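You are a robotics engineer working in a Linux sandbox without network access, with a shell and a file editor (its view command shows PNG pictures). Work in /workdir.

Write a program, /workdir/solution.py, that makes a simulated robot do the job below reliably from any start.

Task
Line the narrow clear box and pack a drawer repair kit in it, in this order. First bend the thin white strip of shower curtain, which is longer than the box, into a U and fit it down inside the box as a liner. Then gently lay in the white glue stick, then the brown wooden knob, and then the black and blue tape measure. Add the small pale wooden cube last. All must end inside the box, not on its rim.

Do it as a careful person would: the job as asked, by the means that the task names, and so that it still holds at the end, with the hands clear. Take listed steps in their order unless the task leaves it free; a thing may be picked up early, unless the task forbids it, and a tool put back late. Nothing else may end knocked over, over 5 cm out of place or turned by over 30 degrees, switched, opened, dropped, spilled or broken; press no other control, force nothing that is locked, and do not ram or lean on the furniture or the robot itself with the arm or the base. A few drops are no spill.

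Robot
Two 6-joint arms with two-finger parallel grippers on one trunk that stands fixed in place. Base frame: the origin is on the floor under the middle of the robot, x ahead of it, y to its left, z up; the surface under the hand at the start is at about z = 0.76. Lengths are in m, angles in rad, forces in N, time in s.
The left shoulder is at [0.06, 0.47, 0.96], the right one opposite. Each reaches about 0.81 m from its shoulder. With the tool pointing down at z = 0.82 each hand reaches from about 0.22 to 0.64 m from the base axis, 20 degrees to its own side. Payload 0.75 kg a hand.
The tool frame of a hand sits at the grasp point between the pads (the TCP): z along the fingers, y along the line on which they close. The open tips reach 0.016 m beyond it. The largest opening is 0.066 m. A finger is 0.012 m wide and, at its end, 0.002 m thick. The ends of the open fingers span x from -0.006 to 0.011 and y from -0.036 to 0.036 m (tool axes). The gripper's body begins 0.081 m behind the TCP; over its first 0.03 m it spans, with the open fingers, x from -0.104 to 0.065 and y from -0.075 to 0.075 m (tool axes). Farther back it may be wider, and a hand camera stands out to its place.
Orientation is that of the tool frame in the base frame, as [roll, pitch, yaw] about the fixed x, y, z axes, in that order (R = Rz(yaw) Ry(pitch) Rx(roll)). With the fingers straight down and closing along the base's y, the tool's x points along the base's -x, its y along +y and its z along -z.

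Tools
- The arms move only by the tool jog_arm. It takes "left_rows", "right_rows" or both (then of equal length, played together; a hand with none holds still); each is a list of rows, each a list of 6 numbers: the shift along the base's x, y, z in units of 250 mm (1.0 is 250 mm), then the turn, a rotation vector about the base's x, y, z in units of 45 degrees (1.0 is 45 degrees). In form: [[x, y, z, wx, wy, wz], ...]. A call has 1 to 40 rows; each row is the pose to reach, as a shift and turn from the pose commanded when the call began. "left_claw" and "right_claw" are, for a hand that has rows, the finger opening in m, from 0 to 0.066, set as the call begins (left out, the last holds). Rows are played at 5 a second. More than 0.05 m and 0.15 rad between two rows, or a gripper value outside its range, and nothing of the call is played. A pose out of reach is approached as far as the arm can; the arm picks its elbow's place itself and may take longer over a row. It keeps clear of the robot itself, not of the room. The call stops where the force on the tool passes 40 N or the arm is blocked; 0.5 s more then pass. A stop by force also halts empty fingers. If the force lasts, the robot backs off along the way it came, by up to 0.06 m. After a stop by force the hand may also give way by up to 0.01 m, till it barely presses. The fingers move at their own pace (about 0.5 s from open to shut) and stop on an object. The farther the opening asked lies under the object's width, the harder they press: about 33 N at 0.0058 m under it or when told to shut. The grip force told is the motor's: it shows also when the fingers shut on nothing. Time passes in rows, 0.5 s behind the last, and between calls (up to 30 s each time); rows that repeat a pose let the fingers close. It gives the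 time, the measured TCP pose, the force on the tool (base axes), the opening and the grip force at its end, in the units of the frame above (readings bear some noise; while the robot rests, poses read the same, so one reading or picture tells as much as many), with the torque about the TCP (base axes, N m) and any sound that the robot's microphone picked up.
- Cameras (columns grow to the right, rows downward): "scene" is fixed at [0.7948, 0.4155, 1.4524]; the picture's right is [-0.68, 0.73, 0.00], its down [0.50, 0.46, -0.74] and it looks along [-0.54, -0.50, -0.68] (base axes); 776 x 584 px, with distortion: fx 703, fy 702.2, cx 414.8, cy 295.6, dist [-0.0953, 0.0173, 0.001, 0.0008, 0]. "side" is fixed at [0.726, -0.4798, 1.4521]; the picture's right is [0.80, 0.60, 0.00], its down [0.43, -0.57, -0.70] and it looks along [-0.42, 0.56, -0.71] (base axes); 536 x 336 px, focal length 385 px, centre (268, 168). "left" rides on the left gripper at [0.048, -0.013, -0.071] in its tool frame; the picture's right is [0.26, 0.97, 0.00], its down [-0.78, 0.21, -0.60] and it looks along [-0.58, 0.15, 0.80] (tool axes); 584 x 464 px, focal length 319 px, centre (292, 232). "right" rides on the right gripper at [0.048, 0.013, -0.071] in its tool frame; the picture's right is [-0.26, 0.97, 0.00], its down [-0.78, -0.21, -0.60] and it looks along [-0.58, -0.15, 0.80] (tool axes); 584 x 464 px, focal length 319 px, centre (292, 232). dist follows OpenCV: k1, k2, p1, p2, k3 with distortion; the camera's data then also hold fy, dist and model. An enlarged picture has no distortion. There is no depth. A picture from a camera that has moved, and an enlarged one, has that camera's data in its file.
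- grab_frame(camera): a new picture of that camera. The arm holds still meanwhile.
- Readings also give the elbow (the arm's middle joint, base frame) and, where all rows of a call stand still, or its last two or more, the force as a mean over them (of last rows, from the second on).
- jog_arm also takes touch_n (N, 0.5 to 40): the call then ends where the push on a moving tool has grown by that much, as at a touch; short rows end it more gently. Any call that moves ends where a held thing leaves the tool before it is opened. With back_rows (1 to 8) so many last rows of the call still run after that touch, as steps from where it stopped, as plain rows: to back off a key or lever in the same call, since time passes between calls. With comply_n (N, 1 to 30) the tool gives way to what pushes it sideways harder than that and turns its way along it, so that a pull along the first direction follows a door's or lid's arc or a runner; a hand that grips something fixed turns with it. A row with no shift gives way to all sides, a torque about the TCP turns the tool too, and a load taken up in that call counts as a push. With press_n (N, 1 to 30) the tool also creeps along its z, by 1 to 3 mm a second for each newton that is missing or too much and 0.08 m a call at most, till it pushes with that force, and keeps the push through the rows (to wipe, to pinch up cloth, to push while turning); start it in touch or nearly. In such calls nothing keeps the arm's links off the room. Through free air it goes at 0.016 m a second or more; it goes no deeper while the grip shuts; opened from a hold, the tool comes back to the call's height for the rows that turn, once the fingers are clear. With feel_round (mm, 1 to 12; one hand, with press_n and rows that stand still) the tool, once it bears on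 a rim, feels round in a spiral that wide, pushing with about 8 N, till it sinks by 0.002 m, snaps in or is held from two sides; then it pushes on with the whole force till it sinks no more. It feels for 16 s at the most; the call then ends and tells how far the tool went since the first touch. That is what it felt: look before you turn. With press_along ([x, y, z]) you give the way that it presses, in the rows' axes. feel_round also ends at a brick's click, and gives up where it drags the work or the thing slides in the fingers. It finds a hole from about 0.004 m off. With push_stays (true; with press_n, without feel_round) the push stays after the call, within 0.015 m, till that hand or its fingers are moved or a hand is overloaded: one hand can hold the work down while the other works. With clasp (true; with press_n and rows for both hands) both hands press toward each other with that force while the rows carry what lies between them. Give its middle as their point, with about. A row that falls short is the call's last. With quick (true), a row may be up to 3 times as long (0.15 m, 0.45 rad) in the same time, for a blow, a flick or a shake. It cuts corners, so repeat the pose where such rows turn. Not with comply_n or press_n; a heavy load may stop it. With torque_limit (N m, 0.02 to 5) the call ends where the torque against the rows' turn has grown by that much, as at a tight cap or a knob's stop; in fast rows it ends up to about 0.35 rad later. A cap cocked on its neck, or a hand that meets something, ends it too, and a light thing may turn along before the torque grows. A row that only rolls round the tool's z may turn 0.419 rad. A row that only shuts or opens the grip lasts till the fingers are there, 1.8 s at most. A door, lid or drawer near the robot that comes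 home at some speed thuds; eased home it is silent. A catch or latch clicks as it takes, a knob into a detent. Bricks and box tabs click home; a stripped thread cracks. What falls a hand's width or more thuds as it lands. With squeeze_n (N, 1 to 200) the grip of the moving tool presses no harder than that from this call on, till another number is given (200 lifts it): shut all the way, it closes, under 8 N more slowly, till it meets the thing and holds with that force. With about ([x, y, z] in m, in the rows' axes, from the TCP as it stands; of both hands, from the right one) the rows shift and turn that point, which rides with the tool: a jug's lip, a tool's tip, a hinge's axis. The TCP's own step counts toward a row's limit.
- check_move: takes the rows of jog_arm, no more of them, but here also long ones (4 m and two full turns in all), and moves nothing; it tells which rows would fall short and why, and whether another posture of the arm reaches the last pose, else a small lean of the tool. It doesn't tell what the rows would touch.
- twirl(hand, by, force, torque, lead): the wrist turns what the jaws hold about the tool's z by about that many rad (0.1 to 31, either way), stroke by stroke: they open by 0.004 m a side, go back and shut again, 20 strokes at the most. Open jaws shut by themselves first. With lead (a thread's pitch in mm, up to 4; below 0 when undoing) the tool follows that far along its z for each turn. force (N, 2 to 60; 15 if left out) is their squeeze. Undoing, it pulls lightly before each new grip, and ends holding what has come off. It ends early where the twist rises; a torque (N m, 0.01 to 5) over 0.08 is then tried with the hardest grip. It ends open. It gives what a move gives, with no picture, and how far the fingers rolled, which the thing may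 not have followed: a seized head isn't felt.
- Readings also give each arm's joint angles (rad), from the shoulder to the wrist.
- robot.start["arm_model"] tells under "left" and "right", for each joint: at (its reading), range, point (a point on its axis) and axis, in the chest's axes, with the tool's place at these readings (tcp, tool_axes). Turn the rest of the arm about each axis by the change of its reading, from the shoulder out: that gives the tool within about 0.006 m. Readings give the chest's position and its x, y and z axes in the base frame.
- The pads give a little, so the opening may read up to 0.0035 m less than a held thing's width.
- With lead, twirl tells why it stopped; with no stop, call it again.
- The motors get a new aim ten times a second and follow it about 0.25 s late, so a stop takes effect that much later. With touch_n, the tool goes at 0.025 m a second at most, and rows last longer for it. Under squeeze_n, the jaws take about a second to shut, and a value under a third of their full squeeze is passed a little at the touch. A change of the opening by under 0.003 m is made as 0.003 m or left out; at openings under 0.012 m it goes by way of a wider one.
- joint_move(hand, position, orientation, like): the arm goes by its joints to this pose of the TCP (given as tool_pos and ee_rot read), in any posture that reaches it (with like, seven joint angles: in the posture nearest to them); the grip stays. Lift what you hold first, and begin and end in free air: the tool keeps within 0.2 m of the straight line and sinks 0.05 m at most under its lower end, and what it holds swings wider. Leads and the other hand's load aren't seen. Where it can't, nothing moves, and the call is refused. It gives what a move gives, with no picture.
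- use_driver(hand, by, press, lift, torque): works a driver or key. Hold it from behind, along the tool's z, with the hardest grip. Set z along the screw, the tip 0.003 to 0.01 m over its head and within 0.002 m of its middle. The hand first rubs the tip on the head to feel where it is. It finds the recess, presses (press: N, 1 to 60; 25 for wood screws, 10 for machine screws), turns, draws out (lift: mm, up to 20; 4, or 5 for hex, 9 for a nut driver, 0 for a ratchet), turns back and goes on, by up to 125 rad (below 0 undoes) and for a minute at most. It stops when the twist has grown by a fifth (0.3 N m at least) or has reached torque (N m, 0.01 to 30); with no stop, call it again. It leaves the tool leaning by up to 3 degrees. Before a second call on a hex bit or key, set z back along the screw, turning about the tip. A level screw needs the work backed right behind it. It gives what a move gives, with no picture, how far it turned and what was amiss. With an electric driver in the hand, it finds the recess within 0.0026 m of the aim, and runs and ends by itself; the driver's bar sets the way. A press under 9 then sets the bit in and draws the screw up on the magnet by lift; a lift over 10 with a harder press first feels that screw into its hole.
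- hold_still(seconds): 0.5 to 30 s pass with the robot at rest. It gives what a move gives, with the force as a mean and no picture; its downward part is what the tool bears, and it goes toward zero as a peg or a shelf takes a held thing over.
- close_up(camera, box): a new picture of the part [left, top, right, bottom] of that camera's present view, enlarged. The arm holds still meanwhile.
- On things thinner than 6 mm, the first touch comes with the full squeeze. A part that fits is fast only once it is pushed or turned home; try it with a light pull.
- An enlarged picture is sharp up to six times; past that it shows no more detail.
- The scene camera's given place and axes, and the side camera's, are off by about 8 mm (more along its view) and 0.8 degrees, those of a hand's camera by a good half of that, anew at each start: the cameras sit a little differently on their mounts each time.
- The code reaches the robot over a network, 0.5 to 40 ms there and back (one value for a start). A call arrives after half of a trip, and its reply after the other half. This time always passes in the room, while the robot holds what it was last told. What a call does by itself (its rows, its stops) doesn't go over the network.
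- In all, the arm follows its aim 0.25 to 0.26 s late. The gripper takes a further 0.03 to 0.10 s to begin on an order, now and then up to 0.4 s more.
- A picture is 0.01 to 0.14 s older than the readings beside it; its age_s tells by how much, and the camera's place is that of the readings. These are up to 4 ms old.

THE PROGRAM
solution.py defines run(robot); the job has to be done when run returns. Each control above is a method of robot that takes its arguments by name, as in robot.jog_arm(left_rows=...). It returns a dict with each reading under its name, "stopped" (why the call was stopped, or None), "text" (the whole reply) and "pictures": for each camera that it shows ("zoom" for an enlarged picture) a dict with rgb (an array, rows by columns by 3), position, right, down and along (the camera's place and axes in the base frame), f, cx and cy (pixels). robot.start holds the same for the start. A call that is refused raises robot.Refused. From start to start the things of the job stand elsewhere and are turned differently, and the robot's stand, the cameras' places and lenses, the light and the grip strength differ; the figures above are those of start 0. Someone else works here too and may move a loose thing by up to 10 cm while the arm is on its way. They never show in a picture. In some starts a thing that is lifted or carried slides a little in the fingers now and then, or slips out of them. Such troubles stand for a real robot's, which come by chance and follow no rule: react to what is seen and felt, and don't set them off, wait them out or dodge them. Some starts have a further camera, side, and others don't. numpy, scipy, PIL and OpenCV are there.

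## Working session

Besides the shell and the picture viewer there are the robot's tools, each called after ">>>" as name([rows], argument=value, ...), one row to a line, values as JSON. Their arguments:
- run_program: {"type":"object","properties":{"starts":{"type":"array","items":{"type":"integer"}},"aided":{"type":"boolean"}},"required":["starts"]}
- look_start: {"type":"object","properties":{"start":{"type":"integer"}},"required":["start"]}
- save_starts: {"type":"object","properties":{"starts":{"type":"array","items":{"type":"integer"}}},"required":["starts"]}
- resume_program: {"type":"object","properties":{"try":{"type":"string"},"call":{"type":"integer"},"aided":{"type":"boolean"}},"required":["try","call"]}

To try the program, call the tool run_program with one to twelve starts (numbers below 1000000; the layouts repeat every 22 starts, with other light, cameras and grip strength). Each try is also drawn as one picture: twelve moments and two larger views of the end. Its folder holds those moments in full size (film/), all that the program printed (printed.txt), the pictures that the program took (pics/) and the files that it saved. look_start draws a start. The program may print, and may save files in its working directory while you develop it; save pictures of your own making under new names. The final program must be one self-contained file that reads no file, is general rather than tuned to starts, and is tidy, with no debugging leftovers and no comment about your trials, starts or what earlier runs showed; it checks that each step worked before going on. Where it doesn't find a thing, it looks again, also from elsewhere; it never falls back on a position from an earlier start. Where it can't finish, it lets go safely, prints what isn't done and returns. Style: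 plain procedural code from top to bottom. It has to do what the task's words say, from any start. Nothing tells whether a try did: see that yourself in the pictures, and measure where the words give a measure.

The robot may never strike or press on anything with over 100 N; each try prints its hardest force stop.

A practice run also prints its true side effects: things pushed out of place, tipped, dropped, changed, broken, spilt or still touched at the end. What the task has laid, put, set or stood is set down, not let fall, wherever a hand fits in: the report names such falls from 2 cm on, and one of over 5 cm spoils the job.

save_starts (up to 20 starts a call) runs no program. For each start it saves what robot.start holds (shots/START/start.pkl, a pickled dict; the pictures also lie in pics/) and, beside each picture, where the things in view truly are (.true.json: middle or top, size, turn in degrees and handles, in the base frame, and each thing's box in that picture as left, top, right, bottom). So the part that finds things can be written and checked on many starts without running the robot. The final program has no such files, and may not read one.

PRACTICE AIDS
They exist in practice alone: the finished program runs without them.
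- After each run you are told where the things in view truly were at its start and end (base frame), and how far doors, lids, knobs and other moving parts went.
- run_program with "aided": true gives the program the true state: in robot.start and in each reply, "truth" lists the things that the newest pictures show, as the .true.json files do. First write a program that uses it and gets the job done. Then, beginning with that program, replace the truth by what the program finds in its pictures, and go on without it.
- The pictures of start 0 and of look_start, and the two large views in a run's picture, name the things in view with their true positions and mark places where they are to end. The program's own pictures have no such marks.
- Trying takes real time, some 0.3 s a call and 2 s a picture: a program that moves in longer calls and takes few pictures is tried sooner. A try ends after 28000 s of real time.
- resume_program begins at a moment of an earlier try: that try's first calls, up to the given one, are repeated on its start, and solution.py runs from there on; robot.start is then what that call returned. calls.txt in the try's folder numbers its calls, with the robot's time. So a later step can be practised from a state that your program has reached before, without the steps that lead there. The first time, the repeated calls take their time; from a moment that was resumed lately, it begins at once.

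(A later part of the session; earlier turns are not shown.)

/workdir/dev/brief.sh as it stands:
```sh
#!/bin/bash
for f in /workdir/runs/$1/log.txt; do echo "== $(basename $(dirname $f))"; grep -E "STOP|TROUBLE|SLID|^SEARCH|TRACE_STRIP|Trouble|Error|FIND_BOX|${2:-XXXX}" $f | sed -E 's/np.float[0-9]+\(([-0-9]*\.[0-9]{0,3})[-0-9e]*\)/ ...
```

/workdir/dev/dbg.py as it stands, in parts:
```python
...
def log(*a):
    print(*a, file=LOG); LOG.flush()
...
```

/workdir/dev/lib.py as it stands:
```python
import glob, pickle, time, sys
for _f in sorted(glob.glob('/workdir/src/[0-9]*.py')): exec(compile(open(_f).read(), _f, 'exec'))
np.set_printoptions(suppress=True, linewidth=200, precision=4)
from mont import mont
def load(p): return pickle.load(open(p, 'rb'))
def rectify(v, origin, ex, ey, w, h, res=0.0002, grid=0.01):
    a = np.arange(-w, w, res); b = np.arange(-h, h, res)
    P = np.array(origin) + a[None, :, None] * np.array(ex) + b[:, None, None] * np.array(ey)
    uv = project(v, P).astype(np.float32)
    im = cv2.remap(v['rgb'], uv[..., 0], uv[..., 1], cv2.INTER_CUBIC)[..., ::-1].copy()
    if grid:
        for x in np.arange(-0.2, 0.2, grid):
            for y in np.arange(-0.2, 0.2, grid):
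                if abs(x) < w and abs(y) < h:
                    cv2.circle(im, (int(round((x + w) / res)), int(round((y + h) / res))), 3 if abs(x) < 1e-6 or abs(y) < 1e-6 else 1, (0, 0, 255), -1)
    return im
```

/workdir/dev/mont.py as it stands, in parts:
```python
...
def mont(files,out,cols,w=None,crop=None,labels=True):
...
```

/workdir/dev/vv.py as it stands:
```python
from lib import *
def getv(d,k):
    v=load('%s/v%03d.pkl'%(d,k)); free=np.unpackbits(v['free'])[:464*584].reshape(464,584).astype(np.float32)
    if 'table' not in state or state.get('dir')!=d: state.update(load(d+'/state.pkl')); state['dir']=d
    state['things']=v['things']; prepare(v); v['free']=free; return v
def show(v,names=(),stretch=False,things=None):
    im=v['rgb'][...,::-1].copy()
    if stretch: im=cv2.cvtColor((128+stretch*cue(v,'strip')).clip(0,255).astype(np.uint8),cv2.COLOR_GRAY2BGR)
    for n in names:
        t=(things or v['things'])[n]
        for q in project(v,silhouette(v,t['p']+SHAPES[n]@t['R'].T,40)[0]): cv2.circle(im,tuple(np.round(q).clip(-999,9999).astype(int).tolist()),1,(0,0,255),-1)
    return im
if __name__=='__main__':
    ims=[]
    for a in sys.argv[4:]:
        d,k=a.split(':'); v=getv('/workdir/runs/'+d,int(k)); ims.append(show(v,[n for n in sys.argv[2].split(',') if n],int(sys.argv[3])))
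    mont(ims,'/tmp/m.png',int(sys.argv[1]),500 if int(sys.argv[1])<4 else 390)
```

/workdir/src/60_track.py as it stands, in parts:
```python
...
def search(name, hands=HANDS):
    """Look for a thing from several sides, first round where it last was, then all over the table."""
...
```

>>> run_program(starts=[13,17,19,22,26,27,28,29,30,33,35,36], aided=true)

```text
start 13: the program ran to its end; ended at 227 s after 156 calls; force stops 0; side effects: curtain scrap is still touched; picture: runs/030_start13/film.png
truly, at the start (base frame, m): shower curtain scrap middle [0.37, -0.2, 0.761], its own corners [[0.264, -0.178, 0.76], [0.268, -0.238, 0.76], [0.476, -0.222, 0.76], [0.472, -0.162, 0.76]], 100% lying open; ring box top [0.4, 0.0, 0.764], turned -90.0 degrees; glue stick middle [0.28, 0.0, 0.774], turned 0.0 degrees; old wooden knob middle [0.367, 0.214, 0.773], turned 37.0 degrees; tape measure middle [0.384, 0.288, 0.793], turned 168.0 degrees; wooden block middle [0.454, -0.413, 0.772], turned -78.0 degrees; ring box middle [0.4, 0.0, 0.79], turned -90.0 degrees; trial board middle [0.28, 0.0, 0.764], turned -90.0 degrees; gem cluster middle [0.524, -0.178, 0.763], turned -15.0 degrees; gem cluster middle [0.552, -0.116, 0.763], turned -70.0 degrees; clear gem middle [0.528, 0.063, 0.767], turned -137.0 degrees; clear gem middle [0.549, 0.047, 0.767], turned -8.0 degrees; gem cluster middle [0.537, -0.337, 0.763], turned 40.0 degrees; clear gem middle [0.536, 0.088, 0.767], turned 154.0 degrees; clear gem middle [0.557, 0.071, 0.767], turned -133.0 degrees; white dish middle [0.555, 0.075, 0.773], turned -90.0 degrees
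truly, at the end (base frame, m): shower curtain scrap middle [0.42, 0.092, 0.952], its own corners [[0.395, 0.093, 1.006], [0.409, 0.066, 1.019], [0.431, 0.058, 0.854], [0.418, 0.117, 0.85]], 14% lying open; ring box top [0.4, 0.0, 0.764], turned -90.0 degrees; glue stick middle [0.28, 0.0, 0.774], turned 0.0 degrees; old wooden knob middle [0.367, 0.214, 0.773], turned 37.0 degrees; tape measure middle [0.384, 0.288, 0.793], turned 168.0 degrees; wooden block middle [0.454, -0.413, 0.772], turned -78.0 degrees; ring box middle [0.4, 0.0, 0.79], turned -90.0 degrees; clear gem middle [0.528, 0.063, 0.767], turned -137.0 degrees; orange gem middle [0.53, 0.242, 0.767], turned 91.0 degrees; clear gem middle [0.536, 0.088, 0.767], turned 154.0 degrees; trial board middle [0.28, 0.0, 0.764], turned -90.0 degrees; black gem middle [0.532, 0.205, 0.767], turned 67.0 degrees; clear gem middle [0.549, 0.047, 0.767], turned -8.0 degrees; white dish middle [0.555, 0.075, 0.773], turned -90.0 degrees; clear gem middle [0.557, 0.071, 0.767], turned -133.0 degrees; black gem middle [0.552, 0.231, 0.767], turned -136.0 degrees
es not lie straight over the box")
<run_path>.Trouble: the strip does not lie straight over the box

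start 17: the program ran to its end; ended at 68 s after 73 calls; force stops 0; side effects: none; picture: runs/030_start17/film.png
truly, at the start (base frame, m): shower curtain scrap middle [0.37, -0.2, 0.761], its own corners [[0.264, -0.178, 0.76], [0.268, -0.238, 0.76], [0.476, -0.222, 0.76], [0.472, -0.162, 0.76]], 100% lying open; ring box top [0.4, 0.0, 0.764], turned -90.0 degrees; glue stick middle [0.28, 0.0, 0.774], turned 0.0 degrees; old wooden knob middle [0.421, 0.265, 0.773], turned -40.0 degrees; tape measure middle [0.395, 0.163, 0.793], turned 1.0 degrees; wooden block middle [0.285, -0.27, 0.772], turned 115.0 degrees; ring box middle [0.4, 0.0, 0.79], turned -90.0 degrees; trial board middle [0.28, 0.0, 0.764], turned -90.0 degrees; clear gem middle [0.528, 0.063, 0.767], turned -137.0 degrees; clear gem middle [0.536, 0.088, 0.767], turned 155.0 degrees; black gem middle [0.532, 0.205, 0.767], turned 67.0 degrees; white dish middle [0.555, 0.075, 0.773], turned -90.0 degrees; clear gem middle [0.549, 0.047, 0.767], turned -8.0 degrees; clear gem middle [0.557, 0.071, 0.767], turned -133.0 degrees; clear gem middle [0.564, 0.093, 0.767], turned -67.0 degrees; orange gem middle [0.53, 0.242, 0.767], turned 91.0 degrees
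truly, at the end (base frame, m): shower curtain scrap middle [0.37, -0.2, 0.761], its own corners [[0.264, -0.178, 0.76], [0.268, -0.238, 0.76], [0.476, -0.222, 0.76], [0.472, -0.162, 0.76]], 100% lying open; ring box top [0.4, 0.0, 0.764], turned -90.0 degrees; glue stick middle [0.28, 0.0, 0.774], turned 0.0 degrees; old wooden knob middle [0.421, 0.265, 0.773], turned -40.0 degrees; tape measure middle [0.395, 0.163, 0.793], turned 1.0 degrees; wooden block middle [0.285, -0.27, 0.772], turned 115.0 degrees; ring box middle [0.4, 0.0, 0.79], turned -90.0 degrees; gem cluster middle [0.537, -0.337, 0.763], turned 40.0 degrees; green dish middle [0.555, 0.375, 0.773], turned -90.0 degrees; gem cluster middle [0.562, -0.395, 0.763], turned -82.0 degrees; orange gem middle [0.53, 0.242, 0.767], turned 91.0 degrees; black gem middle [0.532, 0.205, 0.767], turned 67.0 degrees; black gem middle [0.552, 0.231, 0.767], turned -136.0 degrees; blue gem middle [0.563, 0.252, 0.767], turned -90.0 degrees; blue dish middle [0.555, 0.225, 0.773], turned -90.0 degrees; gem cluster middle [0.524, -0.178, 0.763], turned -15.0 degrees
state["things"]["strip"]["p"])
                          ~~~~~~~~~~~~~~~^^^^^^^^^
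KeyError: 'strip'

start 19: the program ran to its end; ended at 153 s after 109 calls; force stops 0; side effects: none; picture: runs/030_start19/film.png
truly, at the start (base frame, m): shower curtain scrap middle [0.37, -0.2, 0.761], its own corners [[0.264, -0.178, 0.76], [0.268, -0.238, 0.76], [0.476, -0.222, 0.76], [0.472, -0.162, 0.76]], 100% lying open; ring box top [0.4, 0.0, 0.764], turned -90.0 degrees; glue stick middle [0.28, 0.0, 0.774], turned 0.0 degrees; old wooden knob middle [0.277, 0.273, 0.773], turned -178.0 degrees; tape measure middle [0.39, 0.215, 0.793], turned 145.0 degrees; wooden block middle [0.305, -0.344, 0.772], turned -66.0 degrees; ring box middle [0.4, 0.0, 0.79], turned -90.0 degrees; trial board middle [0.28, 0.0, 0.764], turned -90.0 degrees; clear gem middle [0.528, 0.063, 0.767], turned -137.0 degrees; clear gem middle [0.536, 0.088, 0.767], turned 154.0 degrees; gem cluster middle [0.524, -0.178, 0.763], turned -15.0 degrees; black gem middle [0.532, 0.205, 0.767], turned 67.0 degrees; white dish middle [0.555, 0.075, 0.773], turned -90.0 degrees; clear gem middle [0.549, 0.047, 0.767], turned -8.0 degrees; clear gem middle [0.557, 0.071, 0.767], turned -133.0 degrees; orange gem middle [0.53, 0.242, 0.767], turned 91.0 degrees
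truly, at the end (base frame, m): shower curtain scrap middle [0.401, -0.013, 0.781], its own corners [[0.381, -0.073, 0.834], [0.425, -0.071, 0.827], [0.431, 0.058, 0.796], [0.377, 0.065, 0.793]], 71% lying open; ring box top [0.4, 0.0, 0.764], turned -90.0 degrees; glue stick middle [0.28, 0.0, 0.774], turned 0.0 degrees; old wooden knob middle [0.277, 0.273, 0.773], turned -178.0 degrees; tape measure middle [0.39, 0.215, 0.793], turned 145.0 degrees; wooden block middle [0.305, -0.344, 0.772], turned -66.0 degrees; ring box middle [0.4, 0.0, 0.79], turned -90.0 degrees; trial board middle [0.28, 0.0, 0.764], turned -90.0 degrees; clear gem middle [0.528, 0.063, 0.767], turned -137.0 degrees; clear gem middle [0.549, 0.047, 0.767], turned -8.0 degrees; gem cluster middle [0.552, -0.116, 0.763], turned -70.0 degrees; gem cluster middle [0.524, -0.178, 0.763], turned -15.0 degrees; clear gem middle [0.536, 0.088, 0.767], turned 154.0 degrees; white dish middle [0.555, 0.075, 0.773], turned -90.0 degrees; clear gem middle [0.557, 0.071, 0.767], turned -133.0 degrees; clear gem middle [0.564, 0.093, 0.767], turned -67.0 degrees

start 22: the program ran to its end; ended at 156 s after 111 calls; force stops 0; side effects: none; picture: runs/030_start22/film.png
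truly, at the start (base frame, m): shower curtain scrap middle [0.37, -0.2, 0.761], its own corners [[0.264, -0.178, 0.76], [0.268, -0.238, 0.76], [0.476, -0.222, 0.76], [0.472, -0.162, 0.76]], 100% lying open; ring box top [0.4, 0.0, 0.764], turned -90.0 degrees; glue stick middle [0.28, 0.0, 0.774], turned 0.0 degrees; old wooden knob middle [0.42, 0.259, 0.773], turned -31.0 degrees; tape measure middle [0.333, 0.239, 0.793], turned -162.0 degrees; wooden block middle [0.459, -0.262, 0.772], turned -40.0 degrees; ring box middle [0.4, 0.0, 0.79], turned -90.0 degrees; trial board middle [0.28, 0.0, 0.764], turned -90.0 degrees; gem cluster middle [0.524, -0.178, 0.763], turned -15.0 degrees; gem cluster middle [0.552, -0.116, 0.763], turned -70.0 degrees; clear gem middle [0.528, 0.063, 0.767], turned -137.0 degrees; clear gem middle [0.549, 0.047, 0.767], turned -8.0 degrees; clear gem middle [0.536, 0.088, 0.767], turned 155.0 degrees; white dish middle [0.555, 0.075, 0.773], turned -90.0 degrees; clear gem middle [0.557, 0.071, 0.767], turned -133.0 degrees; gem cluster middle [0.537, -0.337, 0.763], turned 40.0 degrees
truly, at the end (base frame, m): shower curtain scrap middle [0.399, -0.004, 0.782], its own corners [[0.379, -0.072, 0.823], [0.419, -0.075, 0.821], [0.43, 0.063, 0.814], [0.374, 0.066, 0.816]], 71% lying open; ring box top [0.4, 0.0, 0.764], turned -90.0 degrees; glue stick middle [0.28, 0.0, 0.774], turned 0.0 degrees; old wooden knob middle [0.42, 0.259, 0.773], turned -31.0 degrees; tape measure middle [0.333, 0.239, 0.793], turned -162.0 degrees; wooden block middle [0.459, -0.262, 0.772], turned -40.0 degrees; ring box middle [0.4, 0.0, 0.79], turned -90.0 degrees; trial board middle [0.28, 0.0, 0.764], turned -90.0 degrees; clear gem middle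 [0.528, 0.063, 0.767], turned -137.0 degrees; clear gem middle [0.549, 0.047, 0.767], turned -8.0 degrees; gem cluster middle [0.552, -0.116, 0.763], turned -70.0 degrees; clear gem middle [0.536, 0.088, 0.767], turned 155.0 degrees; gem cluster middle [0.524, -0.178, 0.763], turned -15.0 degrees; white dish middle [0.555, 0.075, 0.773], turned -90.0 degrees; clear gem middle [0.557, 0.071, 0.767], turned -133.0 degrees; clear gem middle [0.564, 0.093, 0.767], turned -67.0 degrees

start 26: the program ran to its end; ended at 224 s after 159 calls; force stops 0; side effects: none; picture: runs/030_start26/film.png
truly, at the start (base frame, m): shower curtain scrap middle [0.42, -0.25, 0.761], its own corners [[0.313, -0.228, 0.76], [0.318, -0.288, 0.76], [0.526, -0.272, 0.76], [0.522, -0.212, 0.76]], 100% lying open; ring box top [0.45, -0.05, 0.764], turned -90.0 degrees; glue stick middle [0.33, -0.05, 0.774], turned 0.0 degrees; old wooden knob middle [0.356, 0.239, 0.773], turned 145.0 degrees; tape measure middle [0.447, 0.085, 0.793], turned 90.0 degrees; wooden block middle [0.446, -0.483, 0.772], turned -96.0 degrees; ring box middle [0.45, -0.05, 0.79], turned -90.0 degrees; trial board middle [0.33, -0.05, 0.764], turned -90.0 degrees; gem cluster middle [0.574, -0.228, 0.763], turned -15.0 degrees; gem cluster middle [0.602, -0.166, 0.763], turned -70.0 degrees; black gem middle [0.582, 0.155, 0.767], turned 67.0 degrees; orange gem middle [0.58, 0.192, 0.767], turned 91.0 degrees; clear gem middle [0.586, 0.038, 0.767], turned 154.0 degrees; clear gem middle [0.578, 0.013, 0.767], turned -137.0 degrees; black gem middle [0.602, 0.181, 0.767], turned -136.0 degrees; blue dish middle [0.605, 0.175, 0.773], turned -90.0 degrees
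truly, at the end (base frame, m): shower curtain scrap middle [0.451, -0.057, 0.772], its own corners [[0.437, 0.021, 0.78], [0.477, 0.009, 0.782], [0.466, -0.065, 0.765], [0.424, -0.092, 0.766]], 61% lying open; ring box top [0.45, -0.05, 0.764], turned -90.0 degrees; glue stick middle [0.33, -0.05, 0.774], turned 0.0 degrees; old wooden knob middle [0.356, 0.239, 0.773], turned 145.0 degrees; tape measure middle [0.447, 0.085, 0.793], turned 90.0 degrees; wooden block middle [0.446, -0.483, 0.772], turned -96.0 degrees; ring box middle [0.45, -0.05, 0.79], turned -90.0 degrees; trial board middle [0.33, -0.05, 0.764], turned -90.0 degrees; clear gem middle [0.578, 0.013, 0.767], turned -137.0 degrees; clear gem middle [0.599, -0.003, 0.767], turned -8.0 degrees; gem cluster middle [0.602, -0.166, 0.763], turned -70.0 degrees; clear gem middle [0.586, 0.038, 0.767], turned 154.0 degrees; white dish middle [0.605, 0.025, 0.773], turned -90.0 degrees; clear gem middle [0.607, 0.021, 0.767], turned -133.0 degrees; gem cluster middle [0.574, -0.228, 0.763], turned -15.0 degrees; clear gem middle [0.614, 0.043, 0.767], turned -67.0 degrees

start 27: the program ran to its end; ended at 117 s after 92 calls; force stops 0; side effects: none; picture: runs/030_start27/film.png
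truly, at the start (base frame, m): shower curtain scrap middle [0.37, -0.2, 0.761], its own corners [[0.264, -0.178, 0.76], [0.268, -0.238, 0.76], [0.476, -0.222, 0.76], [0.472, -0.162, 0.76]], 100% lying open; ring box top [0.412, -0.018, 0.764], turned 98.0 degrees; glue stick middle [0.28, 0.0, 0.774], turned 0.0 degrees; old wooden knob middle [0.256, 0.269, 0.773], turned -5.0 degrees; tape measure middle [0.416, 0.145, 0.793], turned 153.0 degrees; wooden block middle [0.296, -0.331, 0.772], turned -88.0 degrees; ring box middle [0.412, -0.018, 0.79], turned 98.0 degrees; trial board middle [0.28, 0.0, 0.764], turned -90.0 degrees; gem cluster middle [0.524, -0.178, 0.763], turned -15.0 degrees; gem cluster middle [0.552, -0.116, 0.763], turned -70.0 degrees; clear gem middle [0.528, 0.063, 0.767], turned -137.0 degrees; clear gem middle [0.549, 0.047, 0.767], turned -8.0 degrees; clear gem middle [0.536, 0.088, 0.767], turned 154.0 degrees; gem cluster middle [0.537, -0.337, 0.763], turned 40.0 degrees; white dish middle [0.555, 0.075, 0.773], turned -90.0 degrees; black gem middle [0.532, 0.205, 0.767], turned 67.0 degrees
truly, at the end (base frame, m): shower curtain scrap middle [0.349, -0.171, 0.765], its own corners [[0.364, -0.264, 0.771], [0.416, -0.252, 0.762], [0.337, -0.075, 0.783], [0.283, -0.09, 0.769]], 96% lying open; ring box top [0.412, -0.018, 0.764], turned 98.0 degrees; glue stick middle [0.28, 0.0, 0.774], turned 0.0 degrees; old wooden knob middle [0.256, 0.269, 0.773], turned -5.0 degrees; tape measure middle [0.416, 0.145, 0.793], turned 153.0 degrees; wooden block middle [0.296, -0.331, 0.772], turned -88.0 degrees; ring box middle [0.412, -0.018, 0.79], turned 98.0 degrees; orange gem middle [0.53, 0.242, 0.767], turned 91.0 degrees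; black gem middle [0.532, 0.205, 0.767], turned 67.0 degrees; black gem middle [0.552, 0.231, 0.767], turned -136.0 degrees; blue dish middle [0.555, 0.225, 0.773], turned -90.0 degrees; gem cluster middle [0.524, -0.178, 0.763], turned -15.0 degrees; blue gem middle [0.563, 0.252, 0.767], turned -90.0 degrees; orange gem middle [0.559, 0.209, 0.767], turned -83.0 degrees; black gem middle [0.579, 0.223, 0.767], turned 165.0 degrees; trial board middle [0.28, 0.0, 0.764], turned -90.0 degrees
ped in row 4 (right hand): the held thing left the tool; the commanded pose is now the measured one

start 28: the program ran to its end; ended at 157 s after 110 calls; force stops 0; side effects: none; picture: runs/030_start28/film.png
truly, at the start (base frame, m): shower curtain scrap middle [0.37, -0.2, 0.761], its own corners [[0.264, -0.178, 0.76], [0.268, -0.238, 0.76], [0.476, -0.222, 0.76], [0.472, -0.162, 0.76]], 100% lying open; ring box top [0.4, 0.0, 0.764], turned -90.0 degrees; glue stick middle [0.28, 0.0, 0.774], turned 0.0 degrees; old wooden knob middle [0.268, 0.176, 0.773], turned -113.0 degrees; tape measure middle [0.416, 0.237, 0.793], turned 65.0 degrees; wooden block middle [0.339, -0.269, 0.772], turned 163.0 degrees; ring box middle [0.4, 0.0, 0.79], turned -90.0 degrees; trial board middle [0.28, 0.0, 0.764], turned -90.0 degrees; gem cluster middle [0.524, -0.178, 0.763], turned -15.0 degrees; gem cluster middle [0.552, -0.116, 0.763], turned -70.0 degrees; clear gem middle [0.528, 0.063, 0.767], turned -137.0 degrees; clear gem middle [0.536, 0.088, 0.767], turned 154.0 degrees; gem cluster middle [0.537, -0.337, 0.763], turned 40.0 degrees; black gem middle [0.532, 0.205, 0.767], turned 67.0 degrees; clear gem middle [0.549, 0.047, 0.767],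 turned -8.0 degrees; white dish middle [0.555, 0.075, 0.773], turned -90.0 degrees
truly, at the end (base frame, m): shower curtain scrap middle [0.402, -0.013, 0.781], its own corners [[0.382, -0.072, 0.835], [0.423, -0.078, 0.829], [0.43, 0.059, 0.797], [0.376, 0.065, 0.794]], 71% lying open; ring box top [0.4, 0.0, 0.764], turned -90.0 degrees; glue stick middle [0.28, 0.0, 0.774], turned 0.0 degrees; old wooden knob middle [0.268, 0.176, 0.773], turned -113.0 degrees; tape measure middle [0.416, 0.237, 0.793], turned 65.0 degrees; wooden block middle [0.339, -0.269, 0.772], turned 163.0 degrees; ring box middle [0.4, 0.0, 0.79], turned -90.0 degrees; trial board middle [0.28, 0.0, 0.764], turned -90.0 degrees; clear gem middle [0.528, 0.063, 0.767], turned -137.0 degrees; clear gem middle [0.549, 0.047, 0.767], turned -8.0 degrees; gem cluster middle [0.552, -0.116, 0.763], turned -70.0 degrees; gem cluster middle [0.524, -0.178, 0.763], turned -15.0 degrees; clear gem middle [0.536, 0.088, 0.767], turned 154.0 degrees; white dish middle [0.555, 0.075, 0.773], turned -90.0 degrees; clear gem middle [0.557, 0.071, 0.767], turned -133.0 degrees; clear gem middle [0.564, 0.093, 0.767], turned -67.0 degrees

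start 29: the program ran to its end; ended at 169 s after 120 calls; force stops 0; side effects: none; picture: runs/030_start29/film.png
truly, at the start (base frame, m): shower curtain scrap middle [0.37, -0.2, 0.761], its own corners [[0.264, -0.178, 0.76], [0.268, -0.238, 0.76], [0.476, -0.222, 0.76], [0.472, -0.162, 0.76]], 100% lying open; ring box top [0.4, 0.0, 0.764], turned -90.0 degrees; glue stick middle [0.28, 0.0, 0.774], turned 0.0 degrees; old wooden knob middle [0.365, 0.235, 0.773], turned 61.0 degrees; tape measure middle [0.361, 0.147, 0.793], turned -176.0 degrees; wooden block middle [0.38, -0.338, 0.772], turned -83.0 degrees; ring box middle [0.4, 0.0, 0.79], turned -90.0 degrees; trial board middle [0.28, 0.0, 0.764], turned -90.0 degrees; gem cluster middle [0.524, -0.178, 0.763], turned -15.0 degrees; gem cluster middle [0.552, -0.116, 0.763], turned -70.0 degrees; black gem middle [0.532, 0.205, 0.767], turned 67.0 degrees; clear gem middle [0.536, 0.088, 0.767], turned 154.0 degrees; clear gem middle [0.528, 0.063, 0.767], turned -137.0 degrees; orange gem middle [0.53, 0.242, 0.767], turned 91.0 degrees; gem cluster middle [0.537, -0.337, 0.763], turned 40.0 degrees; white dish middle [0.555, 0.075, 0.773], turned -90.0 degrees
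truly, at the end (base frame, m): shower curtain scrap middle [0.401, -0.006, 0.779], its own corners [[0.422, -0.049, 0.822], [0.376, -0.04, 0.811], [0.377, 0.068, 0.806], [0.433, 0.058, 0.806]], 66% lying open; ring box top [0.4, 0.0, 0.764], turned -90.0 degrees; glue stick middle [0.28, 0.0, 0.774], turned 0.0 degrees; old wooden knob middle [0.365, 0.235, 0.773], turned 61.0 degrees; tape measure middle [0.361, 0.147, 0.793], turned -176.0 degrees; wooden block middle [0.38, -0.338, 0.772], turned -83.0 degrees; ring box middle [0.4, 0.0, 0.79], turned -90.0 degrees; trial board middle [0.28, 0.0, 0.764], turned -90.0 degrees; clear gem middle [0.528, 0.063, 0.767], turned -137.0 degrees; clear gem middle [0.549, 0.047, 0.767], turned -8.0 degrees; gem cluster middle [0.552, -0.116, 0.763], turned -70.0 degrees; clear gem middle [0.536, 0.088, 0.767], turned 154.0 degrees; gem cluster middle [0.524, -0.178, 0.763], turned -15.0 degrees; white dish middle [0.555, 0.075, 0.773], turned -90.0 degrees; clear gem middle [0.557, 0.071, 0.767], turned -133.0 degrees; clear gem middle [0.564, 0.093, 0.767], turned -67.0 degrees

start 30: the program ran to its end; ended at 169 s after 118 calls; force stops 0; side effects: none; picture: runs/030_start30/film.png
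truly, at the start (base frame, m): shower curtain scrap middle [0.37, -0.2, 0.761], its own corners [[0.264, -0.178, 0.76], [0.268, -0.238, 0.76], [0.476, -0.222, 0.76], [0.472, -0.162, 0.76]], 100% lying open; ring box top [0.408, -0.045, 0.764], turned 100.0 degrees; glue stick middle [0.28, 0.0, 0.774], turned 0.0 degrees; old wooden knob middle [0.315, 0.176, 0.773], turned 58.0 degrees; tape measure middle [0.443, 0.179, 0.793], turned -78.0 degrees; wooden block middle [0.354, -0.292, 0.772], turned 98.0 degrees; ring box middle [0.408, -0.045, 0.79], turned 100.0 degrees; trial board middle [0.28, 0.0, 0.764], turned -90.0 degrees; clear gem middle [0.528, 0.063, 0.767], turned -137.0 degrees; clear gem middle [0.536, 0.088, 0.767], turned 154.0 degrees; clear gem middle [0.549, 0.047, 0.767], turned -8.0 degrees; white dish middle [0.555, 0.075, 0.773], turned -90.0 degrees; clear gem middle [0.557, 0.071, 0.767], turned -133.0 degrees; clear gem middle [0.564, 0.093, 0.767], turned -67.0 degrees; black gem middle [0.532, 0.205, 0.767], turned 67.0 degrees; gem cluster middle [0.524, -0.178, 0.763], turned -15.0 degrees
truly, at the end (base frame, m): shower curtain scrap middle [0.407, -0.051, 0.781], its own corners [[0.396, -0.113, 0.817], [0.438, -0.115, 0.823], [0.424, 0.022, 0.808], [0.369, 0.013, 0.813]], 70% lying open; ring box top [0.408, -0.045, 0.764], turned 100.0 degrees; glue stick middle [0.28, 0.0, 0.774], turned 0.0 degrees; old wooden knob middle [0.315, 0.176, 0.773], turned 58.0 degrees; tape measure middle [0.443, 0.179, 0.793], turned -78.0 degrees; wooden block middle [0.354, -0.292, 0.772], turned 98.0 degrees; ring box middle [0.408, -0.045, 0.79], turned 100.0 degrees; gem cluster middle [0.524, -0.178, 0.763], turned -15.0 degrees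; gem cluster middle [0.552, -0.116, 0.763], turned -70.0 degrees; trial board middle [0.28, 0.0, 0.764], turned -90.0 degrees; clear gem middle [0.528, 0.063, 0.767], turned -137.0 degrees; clear gem middle [0.549, 0.047, 0.767], turned -8.0 degrees; clear gem middle [0.557, 0.071, 0.767], turned -133.0 degrees; clear gem middle [0.536, 0.088, 0.767], turned 154.0 degrees; white dish middle [0.555, 0.075, 0.773], turned -90.0 degrees; clear gem middle [0.564, 0.093, 0.767], turned -67.0 degrees

start 33: the program ran to its end; ended at 235 s after 173 calls; force stops 0; side effects: none; picture: runs/030_start33/film.png
truly, at the start (base frame, m): shower curtain scrap middle [0.37, -0.2, 0.761], its own corners [[0.264, -0.178, 0.76], [0.268, -0.238, 0.76], [0.476, -0.222, 0.76], [0.472, -0.162, 0.76]], 100% lying open; ring box top [0.416, 0.009, 0.764], turned -92.0 degrees; glue stick middle [0.28, 0.0, 0.774], turned 0.0 degrees; old wooden knob middle [0.302, 0.233, 0.773], turned -107.0 degrees; tape measure middle [0.434, 0.258, 0.793], turned 138.0 degrees; wooden block middle [0.299, -0.357, 0.772], turned -76.0 degrees; ring box middle [0.416, 0.009, 0.79], turned -92.0 degrees; trial board middle [0.28, 0.0, 0.764], turned -90.0 degrees; gem cluster middle [0.524, -0.178, 0.763], turned -15.0 degrees; clear gem middle [0.528, 0.063, 0.767], turned -137.0 degrees; clear gem middle [0.536, 0.088, 0.767], turned 155.0 degrees; black gem middle [0.532, 0.205, 0.767], turned 67.0 degrees; gem cluster middle [0.552, -0.116, 0.763], turned -70.0 degrees; white dish middle [0.555, 0.075, 0.773], turned -90.0 degrees; orange gem middle [0.53, 0.242, 0.767], turned 91.0 degrees; clear gem middle [0.549, 0.047, 0.767], turned -8.0 degrees
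truly, at the end (base frame, m): shower curtain scrap middle [0.405, 0.127, 0.767], its own corners [[0.354, 0.162, 0.775], [0.391, 0.185, 0.779], [0.449, 0.103, 0.763], [0.391, 0.09, 0.76]], 47% lying open; ring box top [0.416, 0.009, 0.764], turned -92.0 degrees; glue stick middle [0.28, 0.0, 0.774], turned 0.0 degrees; old wooden knob middle [0.302, 0.233, 0.773], turned -107.0 degrees; tape measure middle [0.434, 0.258, 0.793], turned 138.0 degrees; wooden block middle [0.299, -0.357, 0.772], turned -76.0 degrees; ring box middle [0.416, 0.009, 0.79], turned -92.0 degrees; gem cluster middle [0.537, -0.337, 0.763], turned 40.0 degrees; gem cluster middle [0.524, -0.178, 0.763], turned -15.0 degrees; gem cluster middle [0.562, -0.395, 0.763], turned -82.0 degrees; trial board middle [0.28, 0.0, 0.764], turned -90.0 degrees; gem cluster middle [0.552, -0.116, 0.763], turned -70.0 degrees; green dish middle [0.555, 0.375, 0.773], turned -90.0 degrees; orange gem middle [0.53, 0.242, 0.767], turned 91.0 degrees; black gem middle [0.532, 0.205, 0.767], turned 67.0 degrees; black gem middle [0.552, 0.231, 0.767], turned -136.0 degrees
 raise Trouble("the strip could not be laid in")
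<run_path>.Trouble: the strip could not be laid in

start 35: the program ran to its end; ended at 158 s after 110 calls; force stops 0; side effects: none; picture: runs/030_start35/film.png
truly, at the start (base frame, m): shower curtain scrap middle [0.37, -0.2, 0.761], its own corners [[0.264, -0.178, 0.76], [0.268, -0.238, 0.76], [0.476, -0.222, 0.76], [0.472, -0.162, 0.76]], 100% lying open; ring box top [0.4, 0.0, 0.764], turned -90.0 degrees; glue stick middle [0.28, 0.0, 0.774], turned 0.0 degrees; old wooden knob middle [0.367, 0.214, 0.773], turned 37.0 degrees; tape measure middle [0.384, 0.288, 0.793], turned 168.0 degrees; wooden block middle [0.454, -0.413, 0.772], turned -78.0 degrees; ring box middle [0.4, 0.0, 0.79], turned -90.0 degrees; trial board middle [0.28, 0.0, 0.764], turned -90.0 degrees; gem cluster middle [0.524, -0.178, 0.763], turned -15.0 degrees; gem cluster middle [0.552, -0.116, 0.763], turned -70.0 degrees; clear gem middle [0.528, 0.063, 0.767], turned -137.0 degrees; clear gem middle [0.549, 0.047, 0.767], turned -8.0 degrees; black gem middle [0.532, 0.205, 0.767], turned 67.0 degrees; orange gem middle [0.53, 0.242, 0.767], turned 91.0 degrees; clear gem middle [0.536, 0.088, 0.767], turned 155.0 degrees; white dish middle [0.555, 0.075, 0.773], turned -90.0 degrees
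truly, at the end (base frame, m): shower curtain scrap middle [0.402, -0.006, 0.779], its own corners [[0.424, -0.042, 0.816], [0.376, -0.045, 0.812], [0.374, 0.065, 0.807], [0.431, 0.06, 0.807]], 66% lying open; ring box top [0.4, 0.0, 0.764], turned -90.0 degrees; glue stick middle [0.28, 0.0, 0.774], turned 0.0 degrees; old wooden knob middle [0.367, 0.214, 0.773], turned 37.0 degrees; tape measure middle [0.384, 0.288, 0.793], turned 168.0 degrees; wooden block middle [0.454, -0.413, 0.772], turned -78.0 degrees; ring box middle [0.4, 0.0, 0.79], turned -90.0 degrees; trial board middle [0.28, 0.0, 0.764], turned -90.0 degrees; clear gem middle [0.528, 0.063, 0.767], turned -137.0 degrees; clear gem middle [0.549, 0.047, 0.767], turned -8.0 degrees; gem cluster middle [0.552, -0.116, 0.763], turned -70.0 degrees; clear gem middle [0.536, 0.088, 0.767], turned 155.0 degrees; gem cluster middle [0.524, -0.178, 0.763], turned -15.0 degrees; white dish middle [0.555, 0.075, 0.773], turned -90.0 degrees; clear gem middle [0.557, 0.071, 0.767], turned -133.0 degrees; clear gem middle [0.564, 0.093, 0.767], turned -67.0 degrees

start 36: the program ran to its end; ended at 220 s after 149 calls; force stops 0; side effects: none; picture: runs/030_start36/film.png
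truly, at the start (base frame, m): shower curtain scrap middle [0.37, -0.15, 0.761], its own corners [[0.264, -0.128, 0.76], [0.268, -0.188, 0.76], [0.476, -0.172, 0.76], [0.472, -0.112, 0.76]], 100% lying open; ring box top [0.414, 0.043, 0.764], turned -78.0 degrees; glue stick middle [0.28, 0.05, 0.774], turned 0.0 degrees; old wooden knob middle [0.367, 0.25, 0.773], turned 97.0 degrees; tape measure middle [0.36, 0.33, 0.793], turned 142.0 degrees; wooden block middle [0.392, -0.39, 0.772], turned 124.0 degrees; ring box middle [0.414, 0.043, 0.79], turned -78.0 degrees; trial board middle [0.28, 0.05, 0.764], turned -90.0 degrees; gem cluster middle [0.524, -0.128, 0.763], turned -15.0 degrees; gem cluster middle [0.552, -0.066, 0.763], turned -70.0 degrees; gem cluster middle [0.537, -0.287, 0.763], turned 40.0 degrees; clear gem middle [0.528, 0.113, 0.767], turned -137.0 degrees; clear gem middle [0.549, 0.097, 0.767], turned -8.0 degrees; clear gem middle [0.536, 0.138, 0.767], turned 155.0 degrees; black gem middle [0.532, 0.255, 0.767], turned 67.0 degrees; orange gem middle [0.53, 0.292, 0.767], turned 91.0 degrees
truly, at the end (base frame, m): shower curtain scrap middle [0.415, 0.036, 0.781], its own corners [[0.417, -0.015, 0.822], [0.441, -0.027, 0.819], [0.434, 0.107, 0.807], [0.378, 0.106, 0.809]], 70% lying open; ring box top [0.414, 0.043, 0.764], turned -78.0 degrees; glue stick middle [0.28, 0.05, 0.774], turned 0.0 degrees; old wooden knob middle [0.367, 0.25, 0.773], turned 97.0 degrees; tape measure middle [0.36, 0.33, 0.793], turned 142.0 degrees; wooden block middle [0.392, -0.39, 0.772], turned 124.0 degrees; ring box middle [0.414, 0.043, 0.79], turned -78.0 degrees; gem cluster middle [0.524, -0.128, 0.763], turned -15.0 degrees; gem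 cluster middle [0.552, -0.066, 0.763], turned -70.0 degrees; clear gem middle [0.549, 0.097, 0.767], turned -8.0 degrees; trial board middle [0.28, 0.05, 0.764], turned -90.0 degrees; clear gem middle [0.528, 0.113, 0.767], turned -137.0 degrees; gem cluster middle [0.537, -0.287, 0.763], turned 40.0 degrees; clear gem middle [0.557, 0.121, 0.767], turned -133.0 degrees; white dish middle [0.555, 0.125, 0.773], turned -90.0 degrees; clear gem middle [0.536, 0.138, 0.767], turned 155.0 degrees
truly, parts that move: glue gun switch slides from 0 (shut) to 10 (open) mm: 0 at the start, 0 to 0 on the way, 0 at the end
```

```bash
cd /workdir; dev/brief.sh '030*' 'VARIANT|grip r 0.0000' | sed 's/stopped in row . (right hand): the held thing left the tool/LEFT/g; s/  grip r 0.0000//g; s/the strip //g'; head -12 runs/030_start17/log.txt | cut -c1-150; grep "^find strip" runs/029*/log.txt runs/030*/log.txt | awk -F'[:,]' '{print $1, $(NF-1), $NF}' | sed 's/runs.//; s/.log.txt//; s/np.float..//g' | tr '\n' ';'
```

```text
== 030_start13
VARIANT 1; gap 0.0014 #84;(0.027, 0.205);(-0.022, 0.078);(0.031, 0.190);(-0.011, 0.340);(0.031, 0.050);(-0.008, 0.096);(-0.013, 0.350);TROUBLE does not lie straight over the box;    raise Trouble("does not lie straight over the box");<run_path>.Trouble: does not lie straight over the box;
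== 030_start17
VARIANT 2;KeyError: 'strip';
== 030_start19
VARIANT 1; gap 0.0016 #84;(4.163, 0.999);(4.163, 0.999);(-0.004, 0.999);
== 030_start22
VARIANT 1; gap 0.0026 #83;(0.001, 0.999);(0.001, 0.999);(4.163, 0.997);
== 030_start26
VARIANT 2; gap 0.0014 #85;STOP call 86 LEFT; gap 0.0 #87;TROUBLE slipped out of the fingers;SEARCH strip #88; gap 0.0022 #116;(0.030, 0.409);(0.013, 0.999);(0.003, 0.999);(0.006, 0.458);(-0.005, 0.966);
== 030_start27
VARIANT 0; gap 0.0015 #88;STOP call 91 LEFT; gap 0.0008 #92;TROUBLE the right arm was stopped: LEFT;    raise Trouble("the %s arm was stopped: %s" % (hand, stopped));<run_path>.Trouble: the right arm was stopped: LEFT;
== 030_start28
VARIANT 1; gap 0.0033 #85;(-0.007, 0.999);(-0.005, 0.999);(-0.004, 0.999);
== 030_start29
VARIANT 2; gap 0.0021 #85;(0.039, 0.727);(0.003, 0.999);(0.024, -0.011);(-0.002, 0.968);
== 030_start30
VARIANT 0; gap 0.0022 #84;(0.015, 0.999);(0.004, 0.999);(0.009, 0.999);(0.003, 0.991);
== 030_start33
VARIANT 0; gap 0.0007 #85; gap 0.0 #91;TROUBLE slipped out of the fingers;SEARCH strip #92;TROUBLE is not where it was;SEARCH strip #113;TROUBLE is not where it was;SEARCH strip #130;TROUBLE is not where it was;SEARCH strip #147;TROUBLE is not where it was;SEARCH strip #164;    raise Trouble("could not be laid in");<run_path>.Trouble: could not be laid in;
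== 030_start35
VARIANT 2; gap 0.0017 #83;(-0.004, 0.999);(-0.013, 0.506);(4.163, 0.833);
== 030_start36
VARIANT 0; gap 0.0023 #85;STOP call 86 LEFT; gap 0.0 #87;TROUBLE slipped out of the fingers;SEARCH strip #88; gap 0.0017 #114;(-0.028, 0.794);(0.004, 0.997);(0.003, 0.999);(-0.002, 0.999);
cwd /workdir/runs/030_start17
find box 24 (array([ 0.3972, -0.0015,  0.7592]), np.float64(90.0), np.float64(0.92), np.float64(9.8))
find strip 24 None
find stick 24 (array([ 0.2767, -0.0018,  0.7682]), np.float64(90.2), np.float64(0.78), np.float64(7.8))
find knob 24 (array([0.4169, 0.2632, 0.7592]), np.float64(143.2), np.float64(0.85), np.float64(11.0))
find tape 24 (array([0.392 , 0.1609, 0.7592]), np.float64(1.5), np.float64(0.65), np.float64(9.5))
find cube 24 (array([ 0.2825, -0.272 ,  0.7592]), np.float64(25.6), np.float64(0.78), np.float64(6.8))
VARIANT 2
LINE_BOX strip #73
PINCH_STRIP  #73
Traceback (most recent call last):
  File "solution.py", line 1274, in run
029_start10  (0.66)  (8.2));029_start11  (0.8)  (7.3));029_start11  (0.6)  (3.6));029_start13  (0.84)  (7.6));029_start15  (0.86)  (8.4));029_start15  (0.73)  (3.7));029_start16  (0.88)  (10.1));029_start17  (0.61)  (7.3));029_start18  (0.67)  (8.5));029_start19  (0.71)  (8.0));029_start22  (0.82)  (6.3));029_start23  (0.63)  (8.4));029_start24  (0.84)  (9.0));029_start24  (0.73)  (3.3));029_start25  (0.73)  (8.9));030_start13  (0.84)  (7.6));030_start17 runs/030_start17/log.txt find strip 24 None;030_start19  (0.71)  (8.0));030_start22  (0.81)  (6.2));030_start26  (0.77)  (9.5));030_start26  (0.62)  (3.4));030_start27  (0.9)  (8.7));030_start28  (0.84)  (9.4));030_start29  (0.72)  (9.5));030_start30  (0.77)  (6.8));030_start33  (0.78)  (6.9));030_start33  (0.55)  (2.0));030_start33  (0.55)  (1.7));030_start33  (0.61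)  (1.5));030_start33  (0.53)  (1.8));030_start33  (0.7)  (1.3));030_start35  (0.75)  (7.4));030_start36  (0.78)  (8.2));030_start36  (0.61)  (3.7));
```

```bash
cd /workdir; python3 - <<'EOF'
import glob,re
for d in sorted(glob.glob('runs/02[6-9]*')+glob.glob('runs/03*')):
    try: L=open(d+'/log.txt').read()
    except: continue
    for part in L.split('PINCH_STRIP')[1:]:
        part=re.split(r'SEARCH|INSPECT|PACK',part)[0]
        m=re.search(r'grip (.) 0.0000 gap ([\d.]+)',part)
        if not m: continue
        rest=part[m.end():]
        g=re.findall(r'move %s .*? gap ([\d.-]+)'%m.group(1),rest)
        print(d[5:].replace('_start','_'),'%.1f'%(float(m.group(2))*1e3),' '.join('%.1f'%(float(x)*1e3) for x in g[:4]), 'LOST' if ('slipped' in rest or 'left the tool' in rest) else '',end=' | ')
EOF
echo; sed -n '/grip r 0.0000/,$p' runs/030_start27/log.txt | head -9 | cut -c1-150;  sed -n '/grip r 0.0000/,$p' runs/030_start33/log.txt | head -9 | cut -c1-150
```

```text
026_10 1.4 1.4 1.4 1.3 1.3  | 026_14 1.5 1.5 1.5 1.2 1.2  | 026_16 1.4 1.4 1.4 1.4 1.4  | 026_2 0.0 0.0  | 026_20 1.2 1.2 1.2 1.2 1.2  | 026_4 1.8 1.5 1.5 1.5 1.5  | 026_8 2.0 1.6 1.6 1.6 1.6 LOST | 027_10 1.6 1.6 1.6 1.6 1.6  | 027_14 1.2 1.2 1.2 1.2 1.2  | 027_16 2.2 1.7 1.7 1.7 1.7  | 027_3 2.8 1.6 1.6 1.4 1.4  | 027_4 2.4 1.5 1.5 1.5 1.5  | 027_8 2.7 1.6 1.6 1.6 1.6  | 028_10 1.8 1.6 1.6 1.6 1.6  | 028_11 2.3 1.6 1.6 1.6 1.6  | 028_12 0.0 0.0 LOST | 028_12 1.5 1.5 1.5 1.5 1.5  | 028_16 1.7 1.7 1.7 1.7 1.7  | 028_20 1.8 1.8 1.8 1.8 1.8  | 028_6 1.8 1.8 1.8 1.8 1.8  | 028_7 1.9 1.5 1.5 1.5 1.5  | 028_8 2.3 1.6 1.6 1.6 1.6  | 029_10 2.2 1.6 1.6 1.6 1.6  | 029_11 0.0 0.0 LOST | 029_11 1.6 1.4 1.4 1.4 1.4  | 029_13 1.8 1.4 1.4 1.4 1.4  | 029_15 1.0 0.0 LOST | 029_15 1.7 1.7 1.7 1.7 1.7  | 029_16 2.6 1.4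 1.4 1.4 1.4  | 029_17 1.5 1.5 1.5 1.4 1.4  | 029_18 1.4 1.4 1.4 1.4 1.4  | 029_19 2.3 1.6 1.6 1.6 1.6  | 029_22 3.0 1.1 1.1 1.1 1.1  | 029_23 2.3 1.8 1.8 1.8 1.8  | 029_24 0.0 0.0 LOST | 029_24 2.0 1.7 1.7 1.7 1.7  | 029_25 2.6 1.3 1.3 0.4 0.4  | 030_13 1.4 1.4 1.4 1.4 1.4  | 030_19 1.6 1.6 1.6 1.4 1.4  | 030_22 2.6 1.5 1.5 1.5 1.5  | 030_26 1.4 0.0 LOST | 030_26 2.2 1.7 1.7 1.7 1.7  | 030_27 1.5 1.5 1.5 0.8 LOST | 030_28 3.3 1.5 1.5 1.5 1.5  | 030_29 2.1 1.7 1.7 1.7 1.7  | 030_30 2.2 1.6 1.6 1.6 1.6  | 030_33 0.7 0.4 0.4 0.0 LOST | 030_35 1.7 1.4 1.4 1.4 1.4  | 030_36 2.3 0.0 LOST | 030_36 1.7 1.7 1.7 1.7 1.7  | 
  grip r 0.0000 gap 0.0015 #88
  move r [ 0.312 -0.201  0.067] err [-0.8  0.8 -2.2] 0.5 F [-1. -2. -9.] gap 0.0015 #89 
  move r [ 0.372 -0.197  0.262] err [ 3.7  6.1 -1.1] 0.4 F [-14. -16.  -8.] gap 0.0015 #90 
DRAPE ('right', 1, 0.13999999999999999) #90
STOP call 91 stopped in row 4 (right hand): the held thing left the tool; the commanded pose is now the measured one | right joints allow a turn about
  move r [0.401 0.074 0.26 ] err [ -23.3 -212.     9.7] 96.5 F [-3. -5. -4.] gap 0.0008 #91 stopped in row 4 (right hand): the held thing left the too
  grip r 0.0000 gap 0.0008 #92
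TROUBLE the right arm was stopped: stopped in row 4 (right hand): the held thing left the tool; the commanded pose is now the measured one
Traceback (most recent call last):
DRAPE ('right', 1, 0.13999999999999999) #87
  move r [0.416 0.1   0.26 ] err [-0.1  0.9  6.3] 0.5 F [10.  9.  3.] gap 0.0 #90 
  grip r 0.0000 gap 0.0 #91
TROUBLE the strip slipped out of the fingers
  grip r 0.0200 gap 0.02 #92
SEARCH strip #92
```

```bash
cd /workdir/dev; ls ../runs/030_start33/film ../runs/030_start27/film | tr '\n' ' '; OMP_NUM_THREADS=1 python3 - <<'EOF'
from vv import *
ims=[]
for k in (3,4,5,6,7,8):
    v=getv('/workdir/runs/030_start33',k); ims.append(show(v,['strip'],stretch=0))
mont(ims,'/tmp/m.png',3,500)
EOF
```

```text
../runs/030_start27/film: 00_0s.png 01_11s.png 02_16s.png 03_27s.png 04_39s.png 05_44s.png 06_55s.png 07_61s.png 08_89s.png 09_100s.png 10_110s.png 11_117s.png  ../runs/030_start33/film: 00_0s.png 01_17s.png 02_28s.png 03_44s.png 04_62s.png 05_91s.png 06_108s.png 07_126s.png 08_149s.png 09_180s.png 10_205s.png 11_235s.png 
```

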